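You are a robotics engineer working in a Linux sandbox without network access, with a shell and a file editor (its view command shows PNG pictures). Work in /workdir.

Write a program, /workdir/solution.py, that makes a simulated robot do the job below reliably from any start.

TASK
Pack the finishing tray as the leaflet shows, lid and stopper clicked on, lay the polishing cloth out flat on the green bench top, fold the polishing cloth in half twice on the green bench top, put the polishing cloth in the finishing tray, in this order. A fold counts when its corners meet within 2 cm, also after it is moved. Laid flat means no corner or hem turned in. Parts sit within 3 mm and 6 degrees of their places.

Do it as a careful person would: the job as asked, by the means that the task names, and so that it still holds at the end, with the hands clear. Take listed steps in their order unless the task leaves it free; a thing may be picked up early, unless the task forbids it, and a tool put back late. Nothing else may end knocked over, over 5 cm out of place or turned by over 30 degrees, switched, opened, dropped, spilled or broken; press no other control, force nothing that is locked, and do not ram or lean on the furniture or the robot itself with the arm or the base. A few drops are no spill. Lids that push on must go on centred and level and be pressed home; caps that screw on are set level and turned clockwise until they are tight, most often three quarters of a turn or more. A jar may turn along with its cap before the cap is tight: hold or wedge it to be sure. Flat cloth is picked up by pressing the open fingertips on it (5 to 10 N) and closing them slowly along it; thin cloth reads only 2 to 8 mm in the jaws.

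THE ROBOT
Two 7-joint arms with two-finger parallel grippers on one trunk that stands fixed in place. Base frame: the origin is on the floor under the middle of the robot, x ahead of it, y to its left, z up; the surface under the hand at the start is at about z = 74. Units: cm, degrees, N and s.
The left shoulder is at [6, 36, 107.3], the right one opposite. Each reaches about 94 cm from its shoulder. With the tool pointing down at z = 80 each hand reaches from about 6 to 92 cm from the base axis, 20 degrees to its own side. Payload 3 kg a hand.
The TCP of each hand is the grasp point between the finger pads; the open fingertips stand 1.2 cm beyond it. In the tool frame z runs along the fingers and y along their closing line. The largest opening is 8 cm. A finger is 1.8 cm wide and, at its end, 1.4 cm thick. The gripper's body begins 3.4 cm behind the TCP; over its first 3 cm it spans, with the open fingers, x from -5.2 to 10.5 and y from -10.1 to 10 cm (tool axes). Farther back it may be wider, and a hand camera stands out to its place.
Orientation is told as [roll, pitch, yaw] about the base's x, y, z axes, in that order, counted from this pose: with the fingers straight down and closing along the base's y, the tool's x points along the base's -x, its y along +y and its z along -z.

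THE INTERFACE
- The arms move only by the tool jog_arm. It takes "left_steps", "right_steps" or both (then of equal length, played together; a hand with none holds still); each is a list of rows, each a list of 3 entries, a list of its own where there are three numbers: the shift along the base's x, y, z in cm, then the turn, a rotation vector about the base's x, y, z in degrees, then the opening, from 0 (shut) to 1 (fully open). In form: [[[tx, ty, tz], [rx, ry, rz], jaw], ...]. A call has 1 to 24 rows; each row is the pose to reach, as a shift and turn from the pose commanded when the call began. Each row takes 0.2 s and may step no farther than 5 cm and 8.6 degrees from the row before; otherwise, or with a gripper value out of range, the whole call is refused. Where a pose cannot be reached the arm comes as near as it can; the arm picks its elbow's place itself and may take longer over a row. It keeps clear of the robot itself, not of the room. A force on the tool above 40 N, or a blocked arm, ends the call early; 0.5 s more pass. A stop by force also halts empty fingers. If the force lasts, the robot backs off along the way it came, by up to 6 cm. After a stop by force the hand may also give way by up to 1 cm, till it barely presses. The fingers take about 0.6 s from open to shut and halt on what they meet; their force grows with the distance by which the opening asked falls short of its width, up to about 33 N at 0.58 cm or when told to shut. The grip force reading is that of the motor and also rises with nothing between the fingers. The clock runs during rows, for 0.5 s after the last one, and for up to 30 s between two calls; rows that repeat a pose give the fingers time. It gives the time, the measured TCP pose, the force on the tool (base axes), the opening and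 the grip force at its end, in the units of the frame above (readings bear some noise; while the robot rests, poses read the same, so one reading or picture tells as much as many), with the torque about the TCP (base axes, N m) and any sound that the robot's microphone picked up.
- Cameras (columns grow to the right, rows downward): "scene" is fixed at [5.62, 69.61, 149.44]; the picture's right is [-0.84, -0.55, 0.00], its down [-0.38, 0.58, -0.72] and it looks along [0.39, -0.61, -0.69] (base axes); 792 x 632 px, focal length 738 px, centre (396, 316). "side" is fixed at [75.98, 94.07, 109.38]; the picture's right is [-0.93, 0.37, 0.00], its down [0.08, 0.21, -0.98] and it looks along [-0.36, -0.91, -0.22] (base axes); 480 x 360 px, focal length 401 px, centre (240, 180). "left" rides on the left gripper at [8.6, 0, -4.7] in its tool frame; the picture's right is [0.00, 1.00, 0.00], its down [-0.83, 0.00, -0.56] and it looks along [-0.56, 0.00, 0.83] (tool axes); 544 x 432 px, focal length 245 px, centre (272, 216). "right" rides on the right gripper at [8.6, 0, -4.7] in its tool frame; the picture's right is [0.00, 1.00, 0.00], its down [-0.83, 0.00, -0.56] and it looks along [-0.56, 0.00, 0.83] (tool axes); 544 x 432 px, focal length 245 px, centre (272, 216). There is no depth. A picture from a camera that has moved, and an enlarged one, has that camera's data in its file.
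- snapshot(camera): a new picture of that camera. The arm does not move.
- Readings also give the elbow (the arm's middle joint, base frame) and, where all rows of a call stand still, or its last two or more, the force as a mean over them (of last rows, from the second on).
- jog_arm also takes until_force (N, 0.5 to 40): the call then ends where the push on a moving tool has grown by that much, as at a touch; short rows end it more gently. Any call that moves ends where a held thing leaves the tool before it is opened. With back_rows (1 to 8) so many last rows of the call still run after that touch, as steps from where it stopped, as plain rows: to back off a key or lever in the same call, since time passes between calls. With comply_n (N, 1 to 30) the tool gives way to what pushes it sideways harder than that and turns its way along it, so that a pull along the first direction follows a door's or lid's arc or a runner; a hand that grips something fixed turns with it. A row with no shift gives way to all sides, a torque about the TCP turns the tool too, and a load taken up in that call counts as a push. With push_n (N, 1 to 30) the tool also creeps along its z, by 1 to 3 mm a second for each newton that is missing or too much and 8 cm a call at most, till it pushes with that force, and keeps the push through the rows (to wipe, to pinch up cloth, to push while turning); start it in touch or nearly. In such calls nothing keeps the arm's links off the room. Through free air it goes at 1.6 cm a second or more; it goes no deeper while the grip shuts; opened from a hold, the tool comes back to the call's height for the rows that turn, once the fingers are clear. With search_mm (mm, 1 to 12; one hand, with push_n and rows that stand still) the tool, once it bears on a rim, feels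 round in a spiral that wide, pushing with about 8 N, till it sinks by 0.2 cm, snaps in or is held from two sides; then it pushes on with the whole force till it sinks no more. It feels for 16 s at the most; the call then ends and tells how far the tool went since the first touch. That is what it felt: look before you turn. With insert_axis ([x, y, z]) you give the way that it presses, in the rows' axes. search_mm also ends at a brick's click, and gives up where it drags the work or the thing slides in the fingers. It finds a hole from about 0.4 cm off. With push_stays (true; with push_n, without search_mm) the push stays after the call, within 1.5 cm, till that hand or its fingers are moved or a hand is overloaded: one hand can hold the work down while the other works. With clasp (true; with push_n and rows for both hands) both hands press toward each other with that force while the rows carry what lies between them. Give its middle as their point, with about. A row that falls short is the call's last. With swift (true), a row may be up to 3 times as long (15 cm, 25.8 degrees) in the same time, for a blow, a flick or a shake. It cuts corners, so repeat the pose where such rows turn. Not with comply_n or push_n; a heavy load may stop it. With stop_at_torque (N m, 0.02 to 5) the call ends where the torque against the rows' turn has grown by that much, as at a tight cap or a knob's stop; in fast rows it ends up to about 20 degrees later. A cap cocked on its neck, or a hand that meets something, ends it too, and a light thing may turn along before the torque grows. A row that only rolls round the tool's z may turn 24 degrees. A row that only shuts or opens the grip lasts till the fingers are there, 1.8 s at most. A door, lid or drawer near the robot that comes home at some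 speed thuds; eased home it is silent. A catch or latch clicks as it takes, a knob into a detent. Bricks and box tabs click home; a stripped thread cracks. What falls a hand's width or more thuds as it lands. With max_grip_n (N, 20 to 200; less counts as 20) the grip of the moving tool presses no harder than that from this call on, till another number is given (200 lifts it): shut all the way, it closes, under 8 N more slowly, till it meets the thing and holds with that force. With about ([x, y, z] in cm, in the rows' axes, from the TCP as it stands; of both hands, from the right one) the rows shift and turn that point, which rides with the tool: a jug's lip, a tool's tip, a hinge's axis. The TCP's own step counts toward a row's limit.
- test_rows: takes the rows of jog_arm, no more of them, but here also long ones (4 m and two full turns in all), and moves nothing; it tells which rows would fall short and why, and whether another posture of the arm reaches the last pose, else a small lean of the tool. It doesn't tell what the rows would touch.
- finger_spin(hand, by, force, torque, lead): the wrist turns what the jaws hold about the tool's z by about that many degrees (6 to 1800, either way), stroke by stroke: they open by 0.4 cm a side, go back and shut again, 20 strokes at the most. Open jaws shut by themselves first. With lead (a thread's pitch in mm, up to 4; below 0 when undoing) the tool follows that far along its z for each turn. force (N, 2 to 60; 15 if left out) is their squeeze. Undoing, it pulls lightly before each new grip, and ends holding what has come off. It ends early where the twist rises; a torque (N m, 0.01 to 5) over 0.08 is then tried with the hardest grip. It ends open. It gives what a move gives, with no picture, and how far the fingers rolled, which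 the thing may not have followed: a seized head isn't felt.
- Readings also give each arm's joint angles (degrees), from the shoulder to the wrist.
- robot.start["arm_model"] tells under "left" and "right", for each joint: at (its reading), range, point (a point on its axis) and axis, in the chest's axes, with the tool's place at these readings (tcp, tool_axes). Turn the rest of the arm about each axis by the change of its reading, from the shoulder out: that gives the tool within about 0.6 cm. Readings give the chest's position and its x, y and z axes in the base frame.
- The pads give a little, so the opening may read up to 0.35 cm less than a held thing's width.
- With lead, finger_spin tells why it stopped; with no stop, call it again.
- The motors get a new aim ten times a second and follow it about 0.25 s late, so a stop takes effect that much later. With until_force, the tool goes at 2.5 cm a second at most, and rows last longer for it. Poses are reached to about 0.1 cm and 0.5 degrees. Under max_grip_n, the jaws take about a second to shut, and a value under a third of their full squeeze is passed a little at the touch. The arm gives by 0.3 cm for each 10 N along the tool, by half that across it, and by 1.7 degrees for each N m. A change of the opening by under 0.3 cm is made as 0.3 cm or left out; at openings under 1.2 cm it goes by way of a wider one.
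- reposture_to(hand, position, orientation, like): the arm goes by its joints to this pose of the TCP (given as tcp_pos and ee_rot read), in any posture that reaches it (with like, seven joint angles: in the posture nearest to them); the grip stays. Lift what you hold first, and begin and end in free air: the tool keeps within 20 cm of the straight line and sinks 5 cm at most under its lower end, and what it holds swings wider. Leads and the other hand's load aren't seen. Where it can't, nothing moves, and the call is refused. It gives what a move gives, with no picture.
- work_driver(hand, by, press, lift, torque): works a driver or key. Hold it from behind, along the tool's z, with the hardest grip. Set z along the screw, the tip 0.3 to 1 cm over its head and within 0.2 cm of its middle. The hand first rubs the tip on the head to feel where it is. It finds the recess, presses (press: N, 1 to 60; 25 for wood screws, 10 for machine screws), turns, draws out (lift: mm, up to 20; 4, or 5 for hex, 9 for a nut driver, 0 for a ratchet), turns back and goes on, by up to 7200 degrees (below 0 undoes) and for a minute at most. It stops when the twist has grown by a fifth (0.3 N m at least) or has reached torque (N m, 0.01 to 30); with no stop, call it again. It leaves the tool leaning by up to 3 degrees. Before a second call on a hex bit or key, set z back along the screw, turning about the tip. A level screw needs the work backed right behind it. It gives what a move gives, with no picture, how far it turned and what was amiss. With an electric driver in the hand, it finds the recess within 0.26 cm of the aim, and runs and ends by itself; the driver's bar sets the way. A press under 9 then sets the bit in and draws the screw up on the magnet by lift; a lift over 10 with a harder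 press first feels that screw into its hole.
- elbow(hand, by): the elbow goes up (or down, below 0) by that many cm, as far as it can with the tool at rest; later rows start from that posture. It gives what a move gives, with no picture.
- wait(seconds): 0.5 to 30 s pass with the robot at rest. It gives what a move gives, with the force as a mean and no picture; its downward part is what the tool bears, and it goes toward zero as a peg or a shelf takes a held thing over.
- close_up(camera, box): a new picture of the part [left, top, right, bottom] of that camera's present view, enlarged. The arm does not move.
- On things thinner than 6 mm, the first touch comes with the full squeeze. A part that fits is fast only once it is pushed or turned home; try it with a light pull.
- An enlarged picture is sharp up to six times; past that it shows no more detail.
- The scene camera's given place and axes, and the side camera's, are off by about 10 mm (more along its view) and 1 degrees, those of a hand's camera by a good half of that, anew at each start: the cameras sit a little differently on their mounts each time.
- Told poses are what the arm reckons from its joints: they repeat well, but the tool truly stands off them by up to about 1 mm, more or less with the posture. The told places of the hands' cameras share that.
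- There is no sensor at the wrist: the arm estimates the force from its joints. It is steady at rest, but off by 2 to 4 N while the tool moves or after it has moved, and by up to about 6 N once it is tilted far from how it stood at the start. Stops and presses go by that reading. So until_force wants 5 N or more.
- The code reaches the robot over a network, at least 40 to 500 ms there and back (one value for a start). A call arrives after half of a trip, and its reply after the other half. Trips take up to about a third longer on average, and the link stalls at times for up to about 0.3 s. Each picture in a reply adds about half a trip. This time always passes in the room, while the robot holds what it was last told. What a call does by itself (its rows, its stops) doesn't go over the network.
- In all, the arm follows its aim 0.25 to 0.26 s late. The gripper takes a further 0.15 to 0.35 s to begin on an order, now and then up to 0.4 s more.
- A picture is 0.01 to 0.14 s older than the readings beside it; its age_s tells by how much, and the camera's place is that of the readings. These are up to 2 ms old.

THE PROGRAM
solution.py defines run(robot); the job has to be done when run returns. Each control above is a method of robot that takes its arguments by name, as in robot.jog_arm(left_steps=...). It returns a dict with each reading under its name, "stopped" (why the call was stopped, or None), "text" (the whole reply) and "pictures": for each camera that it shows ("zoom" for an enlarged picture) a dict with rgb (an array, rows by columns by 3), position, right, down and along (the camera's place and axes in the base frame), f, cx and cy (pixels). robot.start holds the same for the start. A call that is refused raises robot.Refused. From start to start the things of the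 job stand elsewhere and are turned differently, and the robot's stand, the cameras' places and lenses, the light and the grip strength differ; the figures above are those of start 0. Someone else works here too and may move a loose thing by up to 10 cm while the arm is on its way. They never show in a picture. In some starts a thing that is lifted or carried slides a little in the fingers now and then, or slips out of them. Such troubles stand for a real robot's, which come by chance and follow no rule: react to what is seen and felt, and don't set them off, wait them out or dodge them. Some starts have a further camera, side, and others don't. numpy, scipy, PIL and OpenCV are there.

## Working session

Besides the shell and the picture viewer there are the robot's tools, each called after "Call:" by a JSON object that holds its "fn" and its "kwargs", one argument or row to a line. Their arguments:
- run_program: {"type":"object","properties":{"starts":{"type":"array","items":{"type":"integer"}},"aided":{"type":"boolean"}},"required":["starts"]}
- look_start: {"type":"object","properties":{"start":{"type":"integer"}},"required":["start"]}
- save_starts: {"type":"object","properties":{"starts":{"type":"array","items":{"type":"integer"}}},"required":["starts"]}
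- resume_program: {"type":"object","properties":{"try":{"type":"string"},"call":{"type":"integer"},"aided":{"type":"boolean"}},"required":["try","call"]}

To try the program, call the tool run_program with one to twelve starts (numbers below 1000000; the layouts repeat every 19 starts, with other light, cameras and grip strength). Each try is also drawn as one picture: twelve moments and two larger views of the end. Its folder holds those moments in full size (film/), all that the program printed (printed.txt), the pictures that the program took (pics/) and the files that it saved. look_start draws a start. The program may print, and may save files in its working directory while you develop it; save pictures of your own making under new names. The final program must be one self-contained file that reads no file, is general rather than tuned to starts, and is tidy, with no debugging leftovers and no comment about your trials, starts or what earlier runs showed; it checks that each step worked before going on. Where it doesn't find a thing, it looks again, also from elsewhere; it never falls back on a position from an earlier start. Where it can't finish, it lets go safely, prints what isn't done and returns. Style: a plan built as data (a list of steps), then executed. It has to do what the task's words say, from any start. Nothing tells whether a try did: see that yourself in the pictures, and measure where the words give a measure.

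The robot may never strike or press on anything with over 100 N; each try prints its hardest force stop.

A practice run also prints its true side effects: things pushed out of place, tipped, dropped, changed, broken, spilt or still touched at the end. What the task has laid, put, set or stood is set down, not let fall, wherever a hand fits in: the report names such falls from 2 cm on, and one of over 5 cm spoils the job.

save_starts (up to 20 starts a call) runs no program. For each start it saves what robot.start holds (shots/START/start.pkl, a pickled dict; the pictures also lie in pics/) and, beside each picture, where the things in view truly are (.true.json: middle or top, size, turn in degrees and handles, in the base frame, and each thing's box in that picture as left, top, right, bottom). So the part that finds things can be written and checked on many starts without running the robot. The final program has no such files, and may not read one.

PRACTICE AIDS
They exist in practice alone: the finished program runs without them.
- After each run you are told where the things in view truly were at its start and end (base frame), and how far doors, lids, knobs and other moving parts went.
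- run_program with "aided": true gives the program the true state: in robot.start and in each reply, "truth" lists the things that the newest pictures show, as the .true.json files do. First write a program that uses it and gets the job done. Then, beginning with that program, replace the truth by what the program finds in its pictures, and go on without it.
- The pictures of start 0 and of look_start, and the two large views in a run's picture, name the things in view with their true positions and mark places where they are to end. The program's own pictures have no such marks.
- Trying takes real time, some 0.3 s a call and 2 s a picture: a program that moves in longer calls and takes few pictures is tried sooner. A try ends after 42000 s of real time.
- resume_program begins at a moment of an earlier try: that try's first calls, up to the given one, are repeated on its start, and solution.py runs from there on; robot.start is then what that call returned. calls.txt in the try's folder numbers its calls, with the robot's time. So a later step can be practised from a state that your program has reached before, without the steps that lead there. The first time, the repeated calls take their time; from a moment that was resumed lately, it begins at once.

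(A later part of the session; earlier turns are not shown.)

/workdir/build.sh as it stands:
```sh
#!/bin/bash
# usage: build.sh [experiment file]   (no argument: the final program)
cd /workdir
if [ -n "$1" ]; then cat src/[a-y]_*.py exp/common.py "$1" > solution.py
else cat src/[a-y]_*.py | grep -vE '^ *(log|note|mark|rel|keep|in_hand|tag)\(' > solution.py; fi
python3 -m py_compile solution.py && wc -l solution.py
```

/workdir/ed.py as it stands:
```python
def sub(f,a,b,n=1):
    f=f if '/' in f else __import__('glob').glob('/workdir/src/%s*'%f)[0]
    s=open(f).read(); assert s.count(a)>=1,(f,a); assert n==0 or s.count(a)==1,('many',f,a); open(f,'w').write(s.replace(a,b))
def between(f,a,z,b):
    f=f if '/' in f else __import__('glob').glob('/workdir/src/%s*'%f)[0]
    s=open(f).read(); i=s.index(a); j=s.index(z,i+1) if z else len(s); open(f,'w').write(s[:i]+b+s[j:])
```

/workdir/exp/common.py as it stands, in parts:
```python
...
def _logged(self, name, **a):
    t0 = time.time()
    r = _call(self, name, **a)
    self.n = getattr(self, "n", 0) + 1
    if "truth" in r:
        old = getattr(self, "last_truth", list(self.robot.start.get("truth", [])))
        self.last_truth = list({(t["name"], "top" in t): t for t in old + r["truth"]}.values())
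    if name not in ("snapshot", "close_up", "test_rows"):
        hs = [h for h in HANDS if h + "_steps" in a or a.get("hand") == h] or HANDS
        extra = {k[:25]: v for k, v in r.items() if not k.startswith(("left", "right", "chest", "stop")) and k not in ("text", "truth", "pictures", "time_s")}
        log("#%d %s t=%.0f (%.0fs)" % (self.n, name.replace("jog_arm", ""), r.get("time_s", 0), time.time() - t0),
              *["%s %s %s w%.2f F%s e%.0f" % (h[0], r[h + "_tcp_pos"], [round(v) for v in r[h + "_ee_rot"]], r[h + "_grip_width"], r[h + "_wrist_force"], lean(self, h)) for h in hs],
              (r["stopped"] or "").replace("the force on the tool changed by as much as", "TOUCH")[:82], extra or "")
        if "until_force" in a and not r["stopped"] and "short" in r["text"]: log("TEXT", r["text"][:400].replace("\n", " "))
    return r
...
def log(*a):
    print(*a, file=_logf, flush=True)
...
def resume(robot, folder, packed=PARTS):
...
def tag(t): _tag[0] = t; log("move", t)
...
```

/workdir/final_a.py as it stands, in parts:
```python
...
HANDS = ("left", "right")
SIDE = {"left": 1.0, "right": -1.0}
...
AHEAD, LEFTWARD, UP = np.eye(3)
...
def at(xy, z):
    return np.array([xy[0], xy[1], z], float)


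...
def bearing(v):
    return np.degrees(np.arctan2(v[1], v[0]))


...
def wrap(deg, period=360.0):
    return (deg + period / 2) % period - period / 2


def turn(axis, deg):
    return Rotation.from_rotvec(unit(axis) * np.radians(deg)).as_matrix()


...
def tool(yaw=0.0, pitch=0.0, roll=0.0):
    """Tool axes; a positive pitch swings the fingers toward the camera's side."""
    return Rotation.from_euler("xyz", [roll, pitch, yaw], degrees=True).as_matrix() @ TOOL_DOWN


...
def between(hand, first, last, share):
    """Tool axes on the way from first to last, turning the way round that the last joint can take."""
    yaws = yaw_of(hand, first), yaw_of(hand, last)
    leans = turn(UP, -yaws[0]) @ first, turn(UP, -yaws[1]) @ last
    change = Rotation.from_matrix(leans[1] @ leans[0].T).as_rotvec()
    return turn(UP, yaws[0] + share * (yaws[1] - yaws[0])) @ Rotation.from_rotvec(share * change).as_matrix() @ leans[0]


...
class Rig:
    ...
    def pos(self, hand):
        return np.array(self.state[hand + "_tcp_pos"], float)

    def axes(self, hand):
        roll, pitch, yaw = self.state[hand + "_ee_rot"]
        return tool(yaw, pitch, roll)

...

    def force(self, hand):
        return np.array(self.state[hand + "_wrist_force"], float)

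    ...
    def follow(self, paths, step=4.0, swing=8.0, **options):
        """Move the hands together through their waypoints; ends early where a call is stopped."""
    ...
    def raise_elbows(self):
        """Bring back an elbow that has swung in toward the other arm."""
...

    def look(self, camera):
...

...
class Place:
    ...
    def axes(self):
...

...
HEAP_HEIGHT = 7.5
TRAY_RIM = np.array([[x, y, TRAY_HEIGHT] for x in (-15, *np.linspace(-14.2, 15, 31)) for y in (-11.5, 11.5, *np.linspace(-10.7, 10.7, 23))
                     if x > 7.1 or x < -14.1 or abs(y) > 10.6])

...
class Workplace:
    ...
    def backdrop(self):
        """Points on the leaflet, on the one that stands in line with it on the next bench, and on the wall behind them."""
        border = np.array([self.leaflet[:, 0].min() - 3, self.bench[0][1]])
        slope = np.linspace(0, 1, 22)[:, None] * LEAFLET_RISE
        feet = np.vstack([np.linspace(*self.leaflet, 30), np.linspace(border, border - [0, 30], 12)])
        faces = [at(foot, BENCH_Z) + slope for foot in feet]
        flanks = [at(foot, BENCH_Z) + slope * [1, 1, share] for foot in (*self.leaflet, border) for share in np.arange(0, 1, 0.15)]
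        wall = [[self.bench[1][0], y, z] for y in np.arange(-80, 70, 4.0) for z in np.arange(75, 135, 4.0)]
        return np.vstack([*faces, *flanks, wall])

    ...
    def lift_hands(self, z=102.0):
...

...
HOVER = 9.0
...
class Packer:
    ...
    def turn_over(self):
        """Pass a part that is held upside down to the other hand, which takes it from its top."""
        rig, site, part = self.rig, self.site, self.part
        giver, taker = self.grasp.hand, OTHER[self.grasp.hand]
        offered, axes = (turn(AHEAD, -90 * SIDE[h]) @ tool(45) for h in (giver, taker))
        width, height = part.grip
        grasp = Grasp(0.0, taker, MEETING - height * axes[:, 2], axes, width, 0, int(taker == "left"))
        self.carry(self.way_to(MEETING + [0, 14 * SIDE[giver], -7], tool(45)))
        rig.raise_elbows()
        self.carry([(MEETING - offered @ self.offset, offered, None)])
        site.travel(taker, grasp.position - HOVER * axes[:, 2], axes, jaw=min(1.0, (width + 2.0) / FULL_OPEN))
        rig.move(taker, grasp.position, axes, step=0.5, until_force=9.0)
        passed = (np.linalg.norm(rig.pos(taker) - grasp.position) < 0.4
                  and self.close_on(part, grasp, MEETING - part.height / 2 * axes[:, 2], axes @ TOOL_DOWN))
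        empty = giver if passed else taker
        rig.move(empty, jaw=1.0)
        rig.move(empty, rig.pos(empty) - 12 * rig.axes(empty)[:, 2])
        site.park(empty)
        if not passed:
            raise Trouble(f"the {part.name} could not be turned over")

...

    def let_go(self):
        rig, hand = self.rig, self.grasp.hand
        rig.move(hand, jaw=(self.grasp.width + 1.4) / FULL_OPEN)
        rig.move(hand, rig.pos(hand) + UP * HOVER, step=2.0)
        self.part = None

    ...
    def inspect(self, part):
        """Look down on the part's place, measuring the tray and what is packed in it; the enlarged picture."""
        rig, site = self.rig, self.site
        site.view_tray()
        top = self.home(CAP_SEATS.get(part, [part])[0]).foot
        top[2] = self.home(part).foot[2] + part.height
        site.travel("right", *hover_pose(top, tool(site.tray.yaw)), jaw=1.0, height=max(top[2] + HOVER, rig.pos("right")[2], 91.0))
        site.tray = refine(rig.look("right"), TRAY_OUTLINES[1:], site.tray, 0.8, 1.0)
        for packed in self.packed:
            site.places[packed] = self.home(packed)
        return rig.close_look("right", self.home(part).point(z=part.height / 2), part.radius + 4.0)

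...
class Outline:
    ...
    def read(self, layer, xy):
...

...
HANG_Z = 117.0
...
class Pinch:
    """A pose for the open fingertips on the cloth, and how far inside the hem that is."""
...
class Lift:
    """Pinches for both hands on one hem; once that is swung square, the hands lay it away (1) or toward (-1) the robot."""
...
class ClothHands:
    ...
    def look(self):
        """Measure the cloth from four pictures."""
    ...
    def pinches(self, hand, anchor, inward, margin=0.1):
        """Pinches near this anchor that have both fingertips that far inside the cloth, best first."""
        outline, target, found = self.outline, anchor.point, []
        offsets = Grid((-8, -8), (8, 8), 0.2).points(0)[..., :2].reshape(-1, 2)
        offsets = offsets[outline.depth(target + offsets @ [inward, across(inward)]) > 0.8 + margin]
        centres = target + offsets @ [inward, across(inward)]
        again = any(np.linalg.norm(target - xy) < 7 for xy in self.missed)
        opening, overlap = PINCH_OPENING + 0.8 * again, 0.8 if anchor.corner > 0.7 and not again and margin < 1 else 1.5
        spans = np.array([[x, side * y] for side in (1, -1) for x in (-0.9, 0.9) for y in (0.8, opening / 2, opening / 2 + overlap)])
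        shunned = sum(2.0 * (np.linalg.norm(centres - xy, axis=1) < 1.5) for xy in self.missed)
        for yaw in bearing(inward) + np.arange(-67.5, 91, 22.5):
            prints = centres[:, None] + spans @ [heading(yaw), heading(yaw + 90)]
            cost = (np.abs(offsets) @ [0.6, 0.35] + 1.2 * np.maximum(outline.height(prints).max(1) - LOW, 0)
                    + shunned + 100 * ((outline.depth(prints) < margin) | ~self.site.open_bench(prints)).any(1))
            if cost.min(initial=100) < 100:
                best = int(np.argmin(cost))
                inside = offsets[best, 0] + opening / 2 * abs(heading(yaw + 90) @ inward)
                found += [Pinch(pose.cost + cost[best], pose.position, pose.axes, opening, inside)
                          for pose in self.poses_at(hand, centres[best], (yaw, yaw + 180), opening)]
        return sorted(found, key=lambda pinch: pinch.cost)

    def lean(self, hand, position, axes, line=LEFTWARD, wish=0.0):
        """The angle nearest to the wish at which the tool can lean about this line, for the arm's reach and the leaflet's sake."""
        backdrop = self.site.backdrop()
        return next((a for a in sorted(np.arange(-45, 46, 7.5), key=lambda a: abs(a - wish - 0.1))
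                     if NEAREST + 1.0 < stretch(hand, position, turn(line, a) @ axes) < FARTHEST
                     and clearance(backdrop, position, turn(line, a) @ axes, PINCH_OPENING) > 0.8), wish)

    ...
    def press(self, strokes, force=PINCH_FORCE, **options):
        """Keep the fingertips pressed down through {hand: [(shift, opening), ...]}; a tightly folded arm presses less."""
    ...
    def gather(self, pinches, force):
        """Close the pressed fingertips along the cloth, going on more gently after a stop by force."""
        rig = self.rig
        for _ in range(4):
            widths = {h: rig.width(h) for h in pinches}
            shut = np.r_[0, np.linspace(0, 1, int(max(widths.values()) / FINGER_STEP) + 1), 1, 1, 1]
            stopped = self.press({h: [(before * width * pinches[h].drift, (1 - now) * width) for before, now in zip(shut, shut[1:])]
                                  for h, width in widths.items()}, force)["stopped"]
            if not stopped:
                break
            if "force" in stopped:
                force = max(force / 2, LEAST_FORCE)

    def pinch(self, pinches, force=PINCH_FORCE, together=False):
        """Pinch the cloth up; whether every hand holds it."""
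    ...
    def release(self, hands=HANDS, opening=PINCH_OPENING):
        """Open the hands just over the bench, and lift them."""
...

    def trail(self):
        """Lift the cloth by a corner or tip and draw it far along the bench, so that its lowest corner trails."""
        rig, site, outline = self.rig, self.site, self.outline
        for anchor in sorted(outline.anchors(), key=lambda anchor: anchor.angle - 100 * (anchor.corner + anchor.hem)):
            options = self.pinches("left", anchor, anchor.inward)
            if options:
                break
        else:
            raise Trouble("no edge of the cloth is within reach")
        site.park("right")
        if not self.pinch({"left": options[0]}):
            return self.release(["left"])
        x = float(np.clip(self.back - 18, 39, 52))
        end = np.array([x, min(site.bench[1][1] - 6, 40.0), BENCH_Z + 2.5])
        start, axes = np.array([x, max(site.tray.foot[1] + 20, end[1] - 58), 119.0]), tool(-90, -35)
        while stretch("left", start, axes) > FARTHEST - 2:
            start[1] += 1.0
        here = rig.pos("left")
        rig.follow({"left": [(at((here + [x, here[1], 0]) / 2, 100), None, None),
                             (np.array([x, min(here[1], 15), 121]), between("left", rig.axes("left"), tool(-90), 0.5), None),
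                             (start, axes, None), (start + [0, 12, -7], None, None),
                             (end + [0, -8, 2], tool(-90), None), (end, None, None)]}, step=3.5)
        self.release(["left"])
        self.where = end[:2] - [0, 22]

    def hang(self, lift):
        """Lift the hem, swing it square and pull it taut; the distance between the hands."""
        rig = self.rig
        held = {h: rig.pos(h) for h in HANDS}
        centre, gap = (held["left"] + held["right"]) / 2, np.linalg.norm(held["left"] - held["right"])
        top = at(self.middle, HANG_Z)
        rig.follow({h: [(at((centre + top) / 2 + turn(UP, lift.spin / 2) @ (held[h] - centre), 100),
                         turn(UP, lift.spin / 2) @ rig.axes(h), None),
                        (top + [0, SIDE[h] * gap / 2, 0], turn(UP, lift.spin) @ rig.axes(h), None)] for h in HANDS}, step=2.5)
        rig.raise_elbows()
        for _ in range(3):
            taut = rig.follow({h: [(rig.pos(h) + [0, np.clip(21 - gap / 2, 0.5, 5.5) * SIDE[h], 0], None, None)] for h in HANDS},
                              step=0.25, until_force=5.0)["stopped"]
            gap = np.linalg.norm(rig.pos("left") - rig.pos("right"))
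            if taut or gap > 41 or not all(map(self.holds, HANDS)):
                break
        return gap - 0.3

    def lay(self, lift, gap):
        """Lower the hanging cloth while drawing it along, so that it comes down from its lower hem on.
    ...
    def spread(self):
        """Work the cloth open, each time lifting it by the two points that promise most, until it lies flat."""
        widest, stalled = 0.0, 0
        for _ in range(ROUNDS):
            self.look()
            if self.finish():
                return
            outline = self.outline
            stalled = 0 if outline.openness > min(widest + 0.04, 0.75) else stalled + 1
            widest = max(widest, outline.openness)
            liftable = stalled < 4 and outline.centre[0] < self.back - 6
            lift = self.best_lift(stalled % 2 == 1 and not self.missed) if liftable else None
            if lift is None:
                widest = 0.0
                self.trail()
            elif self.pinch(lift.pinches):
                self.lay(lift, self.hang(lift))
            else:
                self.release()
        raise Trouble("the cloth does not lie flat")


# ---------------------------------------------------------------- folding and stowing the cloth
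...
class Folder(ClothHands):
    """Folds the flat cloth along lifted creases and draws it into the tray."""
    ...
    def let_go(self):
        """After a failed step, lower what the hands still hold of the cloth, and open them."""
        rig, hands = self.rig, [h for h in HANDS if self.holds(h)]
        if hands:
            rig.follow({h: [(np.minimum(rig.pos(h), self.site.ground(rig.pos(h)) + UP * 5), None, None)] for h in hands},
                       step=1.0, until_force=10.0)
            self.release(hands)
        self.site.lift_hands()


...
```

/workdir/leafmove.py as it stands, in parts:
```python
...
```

```bash
cd /workdir && cat > e.py <<'E'
from ed import *
between('h_','    def hang(self, lift):','        rig.raise_elbows()\n        for _ in range(3):\n            taut','''    def hoist(self, lift):
        """Lift the hem and swing it square, going on where one arm had to wait for the other; whether it got up."""
        rig = self.rig
        held = {h: rig.pos(h) for h in HANDS}
        centre, top = (held["left"] + held["right"]) / 2, at(self.middle, HANG_Z)
        paths = {h: [(at((centre + top) / 2 + turn(UP, lift.spin / 2) @ (held[h] - centre), 100),
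                      turn(UP, lift.spin / 2) @ rig.axes(h), None),
                     (top + [0, SIDE[h] * rig.gap() / 2, 0], turn(UP, lift.spin) @ rig.axes(h), None)] for h in HANDS}
        for _ in range(6):
            if "force" in (rig.follow(paths, step=2.5)["stopped"] or ""):
                break
            if min(rig.pos(h)[2] for h in HANDS) > HANG_Z - 10:
                return True
        return False

    def pull_taut(self):
        """Draw the hands apart till the hem between them is taut; their distance."""
        rig, gap = self.rig, self.rig.gap()
''')
sub('h_','''            gap = np.linalg.norm(rig.pos("left") - rig.pos("right"))
            if taut''','''            gap = rig.gap()
            if taut''')
sub('b_','''    def force(self, hand):''','''    def gap(self):
        return np.linalg.norm(self.pos("left") - self.pos("right"))

    def force(self, hand):''')
sub('h_','''            elif self.pinch(lift.pinches):
                tag(("away" if lift.way > 0 else "toward") + " %.0f" % lift.cost)
                self.lay(lift, self.hang(lift))
            else:
                tag("miss")
                self.release()
''','''            elif not self.pinch(lift.pinches):
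                tag("miss")
                self.release()
            elif self.hoist(lift):
                tag(("away" if lift.way > 0 else "toward") + " %.0f" % lift.cost)
                self.lay(lift, self.pull_taut())
            else:
                tag("stuck")
                self.let_go()
''')
s=open('src/i_fold.py').read(); i=s.index('\n    def let_go(self):'); body=s[i:]
tail=body[body.index('self.site.lift_hands()\n')+len('self.site.lift_hands()\n'):]
body=body[:len(body)-len(tail)]
open('src/i_fold.py','w').write(s[:i]+tail)
sub('h_','\n    def trail(self):',body+'\n    def trail(self):')
sub('e_','''for x in (-15, *np.linspace(-14.2, 15, 31)) for y in (-11.5, 11.5, *np.linspace(-10.7, 10.7, 23))
                     if x''','''for x in (-15, *np.linspace(-14.2, 15, 31))
                     for y in (-11.5, 11.5, *np.linspace(-10.7, 10.7, 23)) if x''')
sub('e_','''slope * [1, 1, share] for foot in (*self.leaflet, border) for share''','''slope * [1, 1, share]
                  for foot in (*self.leaflet, border) for share''')
sub('f_','''tool(site.tray.yaw)), jaw=1.0, height=max(top[2] + HOVER, rig.pos("right")[2], 91.0))''','''tool(site.tray.yaw)), jaw=1.0,
                    height=max(top[2] + HOVER, rig.pos("right")[2], 91.0))''')
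sub('h_','''for x in (-0.9, 0.9) for y in (0.8, opening / 2,''','''for x in (-0.9, 0.9)
                          for y in (0.8, opening / 2,''')
sub('h_','''The angle nearest to the wish at which the tool can lean about this line, for the arm's reach and the leaflet's sake.''','''The angle nearest to the wish at which the tool can lean about this line, within reach and clear of the leaflet.''')
sub('h_','''            stopped = self.press({h: [(before * width * pinches[h].drift, (1 - now) * width) for before, now in zip(shut, shut[1:])]
                                  for h, width in widths.items()}, force)["stopped"]''','''            strokes = {h: [(before * width * pinches[h].drift, (1 - now) * width) for before, now in zip(shut, shut[1:])]
                       for h, width in widths.items()}
            stopped = self.press(strokes, force)["stopped"]''')
sub('exp/common.py','''        log("#%d %s t=%.0f''','''        extra.update({k[:12]: v[:110] for k, v in r.items() if "out of reach" in k})
        log("#%d %s t=%.0f''')
E
./py e.py && ./build.sh && diff final_a.py solution.py; cp solution.py final_b.py; python3 -m pyflakes solution.py 2>&1 | head
cat > exp/h1.py <<'E'
def run(robot):
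    rig, site, pk = resume(robot, "198_start2007")
    f = Folder(site); f.where = f.middle
    rig.follow({h: [(rig.pos(h) + UP * 2.5, None, 0.0)] for h in HANDS}, step=1.5)
    spin = wrap(90 - bearing(np.array([29.1, 13.0]) - [55.4, 11.4]))
    lift = Lift(0, {h: Pinch(0, rig.pos(h), rig.axes(h), inside=4.5) for h in HANDS}, spin, 1)
    ok = f.hoist(lift); log("hoisted", ok)
    if ok: f.lay(lift, f.pull_taut())
    else: f.let_go()
    f.look()
E
./build.sh exp/h1.py
```

```text
2471 solution.py
209a210,212
>     def gap(self):
>         return np.linalg.norm(self.pos("left") - self.pos("right"))
> 
782,783c785,786
< TRAY_RIM = np.array([[x, y, TRAY_HEIGHT] for x in (-15, *np.linspace(-14.2, 15, 31)) for y in (-11.5, 11.5, *np.linspace(-10.7, 10.7, 23))
<                      if x > 7.1 or x < -14.1 or abs(y) > 10.6])
---
> TRAY_RIM = np.array([[x, y, TRAY_HEIGHT] for x in (-15, *np.linspace(-14.2, 15, 31))
>                      for y in (-11.5, 11.5, *np.linspace(-10.7, 10.7, 23)) if x > 7.1 or x < -14.1 or abs(y) > 10.6])
855c858,859
<         flanks = [at(foot, BENCH_Z) + slope * [1, 1, share] for foot in (*self.leaflet, border) for share in np.arange(0, 1, 0.15)]
---
>         flanks = [at(foot, BENCH_Z) + slope * [1, 1, share]
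>                   for foot in (*self.leaflet, border) for share in np.arange(0, 1, 0.15)]
1449c1453,1454
<         site.travel("right", *hover_pose(top, tool(site.tray.yaw)), jaw=1.0, height=max(top[2] + HOVER, rig.pos("right")[2], 91.0))
---
>         site.travel("right", *hover_pose(top, tool(site.tray.yaw)), jaw=1.0,
>                     height=max(top[2] + HOVER, rig.pos("right")[2], 91.0))
1879c1884,1885
<         spans = np.array([[x, side * y] for side in (1, -1) for x in (-0.9, 0.9) for y in (0.8, opening / 2, opening / 2 + overlap)])
---
>         spans = np.array([[x, side * y] for side in (1, -1) for x in (-0.9, 0.9)
>                           for y in (0.8, opening / 2, opening / 2 + overlap)])
1893c1899
<         """The angle nearest to the wish at which the tool can lean about this line, for the arm's reach and the leaflet's sake."""
---
>         """The angle nearest to the wish at which the tool can lean about this line, within reach and clear of the leaflet."""
1980,1981c1986,1988
<             stopped = self.press({h: [(before * width * pinches[h].drift, (1 - now) * width) for before, now in zip(shut, shut[1:])]
<                                   for h, width in widths.items()}, force)["stopped"]
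---
>             strokes = {h: [(before * width * pinches[h].drift, (1 - now) * width) for before, now in zip(shut, shut[1:])]
>                        for h, width in widths.items()}
>             stopped = self.press(strokes, force)["stopped"]
2007a2015,2023
>     def let_go(self):
>         """After a failed step, lower what the hands still hold of the cloth, and open them."""
>         rig, hands = self.rig, [h for h in HANDS if self.holds(h)]
>         if hands:
>             rig.follow({h: [(np.minimum(rig.pos(h), self.site.ground(rig.pos(h)) + UP * 5), None, None)] for h in hands},
>                        step=1.0, until_force=10.0)
>             self.release(hands)
>         self.site.lift_hands()
> 
2033,2034c2049,2050
<     def hang(self, lift):
<         """Lift the hem, swing it square and pull it taut; the distance between the hands."""
---
>     def hoist(self, lift):
>         """Lift the hem and swing it square, going on where one arm had to wait for the other; whether it got up."""
2037,2041c2053,2066
<         centre, gap = (held["left"] + held["right"]) / 2, np.linalg.norm(held["left"] - held["right"])
<         top = at(self.middle, HANG_Z)
<         rig.follow({h: [(at((centre + top) / 2 + turn(UP, lift.spin / 2) @ (held[h] - centre), 100),
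<                          turn(UP, lift.spin / 2) @ rig.axes(h), None),
<                         (top + [0, SIDE[h] * gap / 2, 0], turn(UP, lift.spin) @ rig.axes(h), None)] for h in HANDS}, step=2.5)
---
>         centre, top = (held["left"] + held["right"]) / 2, at(self.middle, HANG_Z)
>         paths = {h: [(at((centre + top) / 2 + turn(UP, lift.spin / 2) @ (held[h] - centre), 100),
>                       turn(UP, lift.spin / 2) @ rig.axes(h), None),
>                      (top + [0, SIDE[h] * rig.gap() / 2, 0], turn(UP, lift.spin) @ rig.axes(h), None)] for h in HANDS}
>         for _ in range(6):
>             if "force" in (rig.follow(paths, step=2.5)["stopped"] or ""):
>                 break
>             if min(rig.pos(h)[2] for h in HANDS) > HANG_Z - 10:
>                 return True
>         return False
> 
>     def pull_taut(self):
>         """Draw the hands apart till the hem between them is taut; their distance."""
>         rig, gap = self.rig, self.rig.gap()
2046c2071
<             gap = np.linalg.norm(rig.pos("left") - rig.pos("right"))
---
>             gap = rig.gap()
2177,2179c2202
<             elif self.pinch(lift.pinches):
<                 self.lay(lift, self.hang(lift))
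<             else:
---
>             elif not self.pinch(lift.pinches):
2180a2204,2207
>             elif self.hoist(lift):
>                 self.lay(lift, self.pull_taut())
>             else:
>                 self.let_go()
2385,2393d2411
< 
<     def let_go(self):
<         """After a failed step, lower what the hands still hold of the cloth, and open them."""
<         rig, hands = self.rig, [h for h in HANDS if self.holds(h)]
<         if hands:
<             rig.follow({h: [(np.minimum(rig.pos(h), self.site.ground(rig.pos(h)) + UP * 5), None, None)] for h in hands},
<                        step=1.0, until_force=10.0)
<             self.release(hands)
<         self.site.lift_hands()
python3.13: No module named pyflakes
2665 solution.py
```

Call:
{"fn": "resume_program", "kwargs": {
  "try": "198_start2007",
  "call": 463,
  "aided": true
}}

```text
start 2007: the program ran to its end; ended at 1210 s after 24 calls; force stops 0; side effects: none; picture: runs/202_start2007/film.png
truly, at the start (base frame, cm): wax tin middle [32.9, -5.3, 76.0], turned 95.0 degrees; teak oil bottle middle [32.7, 13.3, 78.1], turned -168.0 degrees; cork rubbing block middle [24.9, 10.2, 75.8], turned -106.0 degrees; wax tin lid middle [21.8, -0.5, 74.6], turned -54.0 degrees; bottle stopper middle [25.7, 18.1, 75.2], turned 164.0 degrees; polishing cloth middle [59.1, 15.1, 75.9], its own corners [[54.6, 22.0, 74.1], [48.0, 15.9, 74.6], [68.3, 10.0, 74.1], [66.8, 23.0, 74.1]], 24% lying open; green bench top top [48.5, -15.0, 74.0], turned -90.0 degrees; finishing tray top [33.5, -48.0, 74.6], turned -90.0 degrees; leaflet middle [67.1, -21.7, 87.3], turned -91.0 degrees; finishing tray middle [37.0, -48.0, 75.4], turned -90.0 degrees
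truly, at the end (base frame, cm): wax tin middle [48.1, -41.2, 77.2], turned 78.0 degrees; teak oil bottle middle [48.0, -49.1, 79.3], turned 150.0 degrees; cork rubbing block middle [47.9, -56.3, 77.0], turned -91.0 degrees; wax tin lid middle [48.1, -41.2, 79.0], turned -99.0 degrees; bottle stopper middle [48.0, -49.1, 83.4], turned 112.0 degrees; polishing cloth middle [35.9, -1.1, 74.2], its own corners [[51.9, 15.0, 74.1], [22.5, 11.4, 74.1], [20.0, -17.8, 74.1], [52.9, -16.6, 74.9]], 96% lying open; green bench top top [48.5, -15.0, 74.0], turned -90.0 degrees; finishing tray top [33.4, -48.2, 74.6], turned -92.0 degrees
```

```bash
cd /workdir && cp final_a.py solution.py; cat runs/202_start2007/log.txt | cut -c1-330
```

```text
#2  t=1161 (3s) l [30.73, 11.69, 78.1] [-1, 15, -5] w0.22 F[0.8, -1.1, -0.3] e4 r [53.14, 9.9, 77.65] [0, -15, 175] w0.19 F[1.1, -0.7, -1.5] e3  
#3  t=1162 (2s) l [30.74, 11.71, 78.43] [-1, 15, -6] w0.22 F[1.0, -0.7, 0.2] e4 r [52.65, 8.78, 79.66] [0, -15, 171] w0.19 F[-0.4, 0.1, -1.3] e3  {'left hand ou': 'row 1 (row 1: the arm would meet the other arm; short by 1.6 cm and 3.0 degrees)'}
#4  t=1164 (4s) l [30.78, 11.72, 78.88] [0, 15, -6] w0.22 F[0.5, -1.0, 0.8] e4 r [52.21, 7.6, 81.73] [0, -15, 167] w0.19 F[1.6, -0.6, -0.8] e3  {'left hand ou': 'row 1 (row 1: the arm would meet the other arm; short by 1.8 cm and 3.0 degrees)'}
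#5  t=1165 (3s) l [30.8, 11.8, 79.17] [0, 15, -7] w0.22 F[-0.4, -1.4, 0.5] e4 r [51.77, 6.49, 83.67] [0, -15, 163] w0.19 F[2.0, 1.4, -1.1] e3  {'left hand ou': 'row 1 (row 1: the arm would meet the other arm; short by 2.1 cm and 4.0 degrees)'}
#6  t=1169 (13s) l [38.55, 11.26, 116.97] [-1, 15, -92] w0.22 F[-0.4, 0.4, 0.2] e-6 r [38.46, -11.26, 116.95] [1, -15, 89] w0.19 F[1.7, 3.0, -0.7] e-3  
hoisted True
#7 elbow t=1171 (3s) l [38.54, 11.24, 116.97] [-1, 15, -92] w0.22 F[0.3, 0.6, 1.1] e-2  {'left hand ou': 'row 1'}
#8  t=1175 (10s) l [38.53, 14.95, 117.01] [-1, 15, -92] w0.22 F[1.4, -1.2, 1.9] e-1 r [38.52, -15.07, 117.0] [0, -15, 89] w0.19 F[-0.1, 2.6, 1.6] e-2 stopped in row 17 (right hand): TOUCH was asked; the commanded pose now lies on th 
CLOTH #9 hang gap 30.0 38.8,16.1,40.6 40.2,12.6,15.5 38.0,-16.1,13.6 40.2,-16.1,40.9 | pairs 25.4 27.4 top 43.4 open 0.07
#10  t=1178 (7s) l [14.96, 14.84, 116.93] [0, 0, -92] w0.22 F[0.5, -0.3, 1.2] e-11 r [14.92, -14.94, 117.0] [0, 0, 88] w0.19 F[0.7, 0.6, 0.3] e-19  
#11 wait t=1180 (4s) l [14.97, 14.85, 116.95] [0, 0, -92] w0.22 F[0.0, 0.0, 1.0] e-11 r [14.94, -14.91, 117.01] [0, 0, 89] w0.19 F[1.5, 0.5, 0.1] e-19  
#12  t=1184 (12s) l [23.79, 14.92, 92.4] [-16, 0, -92] w0.19 F[-0.3, -0.4, 0.9] e-1 r [23.84, -14.77, 92.43] [17, 0, 89] w0.19 F[1.0, 1.5, 0.3] e-6  
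#13  t=1188 (12s) l [46.33, 14.89, 78.04] [15, 0, -92] w0.22 F[-1.1, -0.9, 1.5] e2 r [46.4, -14.82, 78.06] [-15, 0, 89] w0.19 F[1.6, 1.6, 1.5] e7  
#14  t=1190 (5s) l [45.67, 14.84, 76.13] [15, 1, -92] w0.22 F[-0.1, -0.1, 2.4] e1 r [45.64, -14.84, 76.06] [-15, 0, 89] w0.19 F[0.2, 1.3, 1.0] e7  
#15  t=1192 (5s) l [46.12, 14.83, 75.5] [-4, 0, -92] w0.19 F[-0.1, -2.2, 3.0] e8 r [46.12, -14.84, 75.65] [4, 0, 89] w0.19 F[0.5, 1.8, 4.3] e11  
#16  t=1198 (14s) l [48.55, 14.86, 75.58] [-3, 0, -92] w6.53 F[-2.0, 0.2, 9.5] e9 r [48.45, -14.82, 75.61] [4, 0, 89] w6.53 F[-1.3, 0.7, 8.7] e11  
#17  t=1200 (2s) l [48.61, 14.9, 83.34] [-4, 0, -92] w6.56 F[0.7, 0.1, 0.4] e7 r [48.48, -14.91, 83.3] [4, 0, 89] w6.56 F[0.4, -0.3, -1.0] e9  
#18  t=1202 (1s) l [48.59, 14.83, 102.0] [-4, 0, -92] w6.56 F[-0.9, -0.1, -0.1] e-4 r [48.52, -14.83, 102.04] [4, 0, 89] w6.56 F[0.9, 0.5, -1.5] e-6  
#19  t=1205 (2s) l [44.79, 18.01, 111.52] [0, 21, 0] w7.80 F[1.4, -0.7, 0.8] e-7 r [44.8, -18.05, 111.52] [0, 21, 0] w7.97 F[1.2, 1.0, -1.1] e-13  
#22  t=1209 (1s) l [30.85, 18.02, 112.53] [0, -2, 0] w7.80 F[0.2, 0.9, 1.5] e-23 r [30.81, -17.99, 112.59] [0, -2, 0] w7.97 F[2.6, 2.6, -0.3] e-27  
CLOTH #24 look1  A0.97 slack 2.8 ext [33.4 33.2] 51.9,15.0,0.1 22.5,11.4,0.1 20.0,-17.8,0.1 52.9,-16.6,0.9 | pairs 29.3 29.6 top 1.6 open 0.96
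```

```bash
cd /workdir && ./py leafmove.py runs/202_start2007 | tail -5; cp final_b.py solution.py && python3 -m py_compile solution.py && grep -nE 'open\(|pickle|truth|import os|log\(' solution.py | grep -v 'np.log\|is_open'; cmp solution.py final_b.py
```

```text
07_1209s.png 179 [0. 0.]
08_1209s.png 179 [0. 0.]
09_1210s.png 257 [-0. -0.]
10_1210s.png 257 [-0. -0.]
11_1210s.png 257 [-0. -0.]
```

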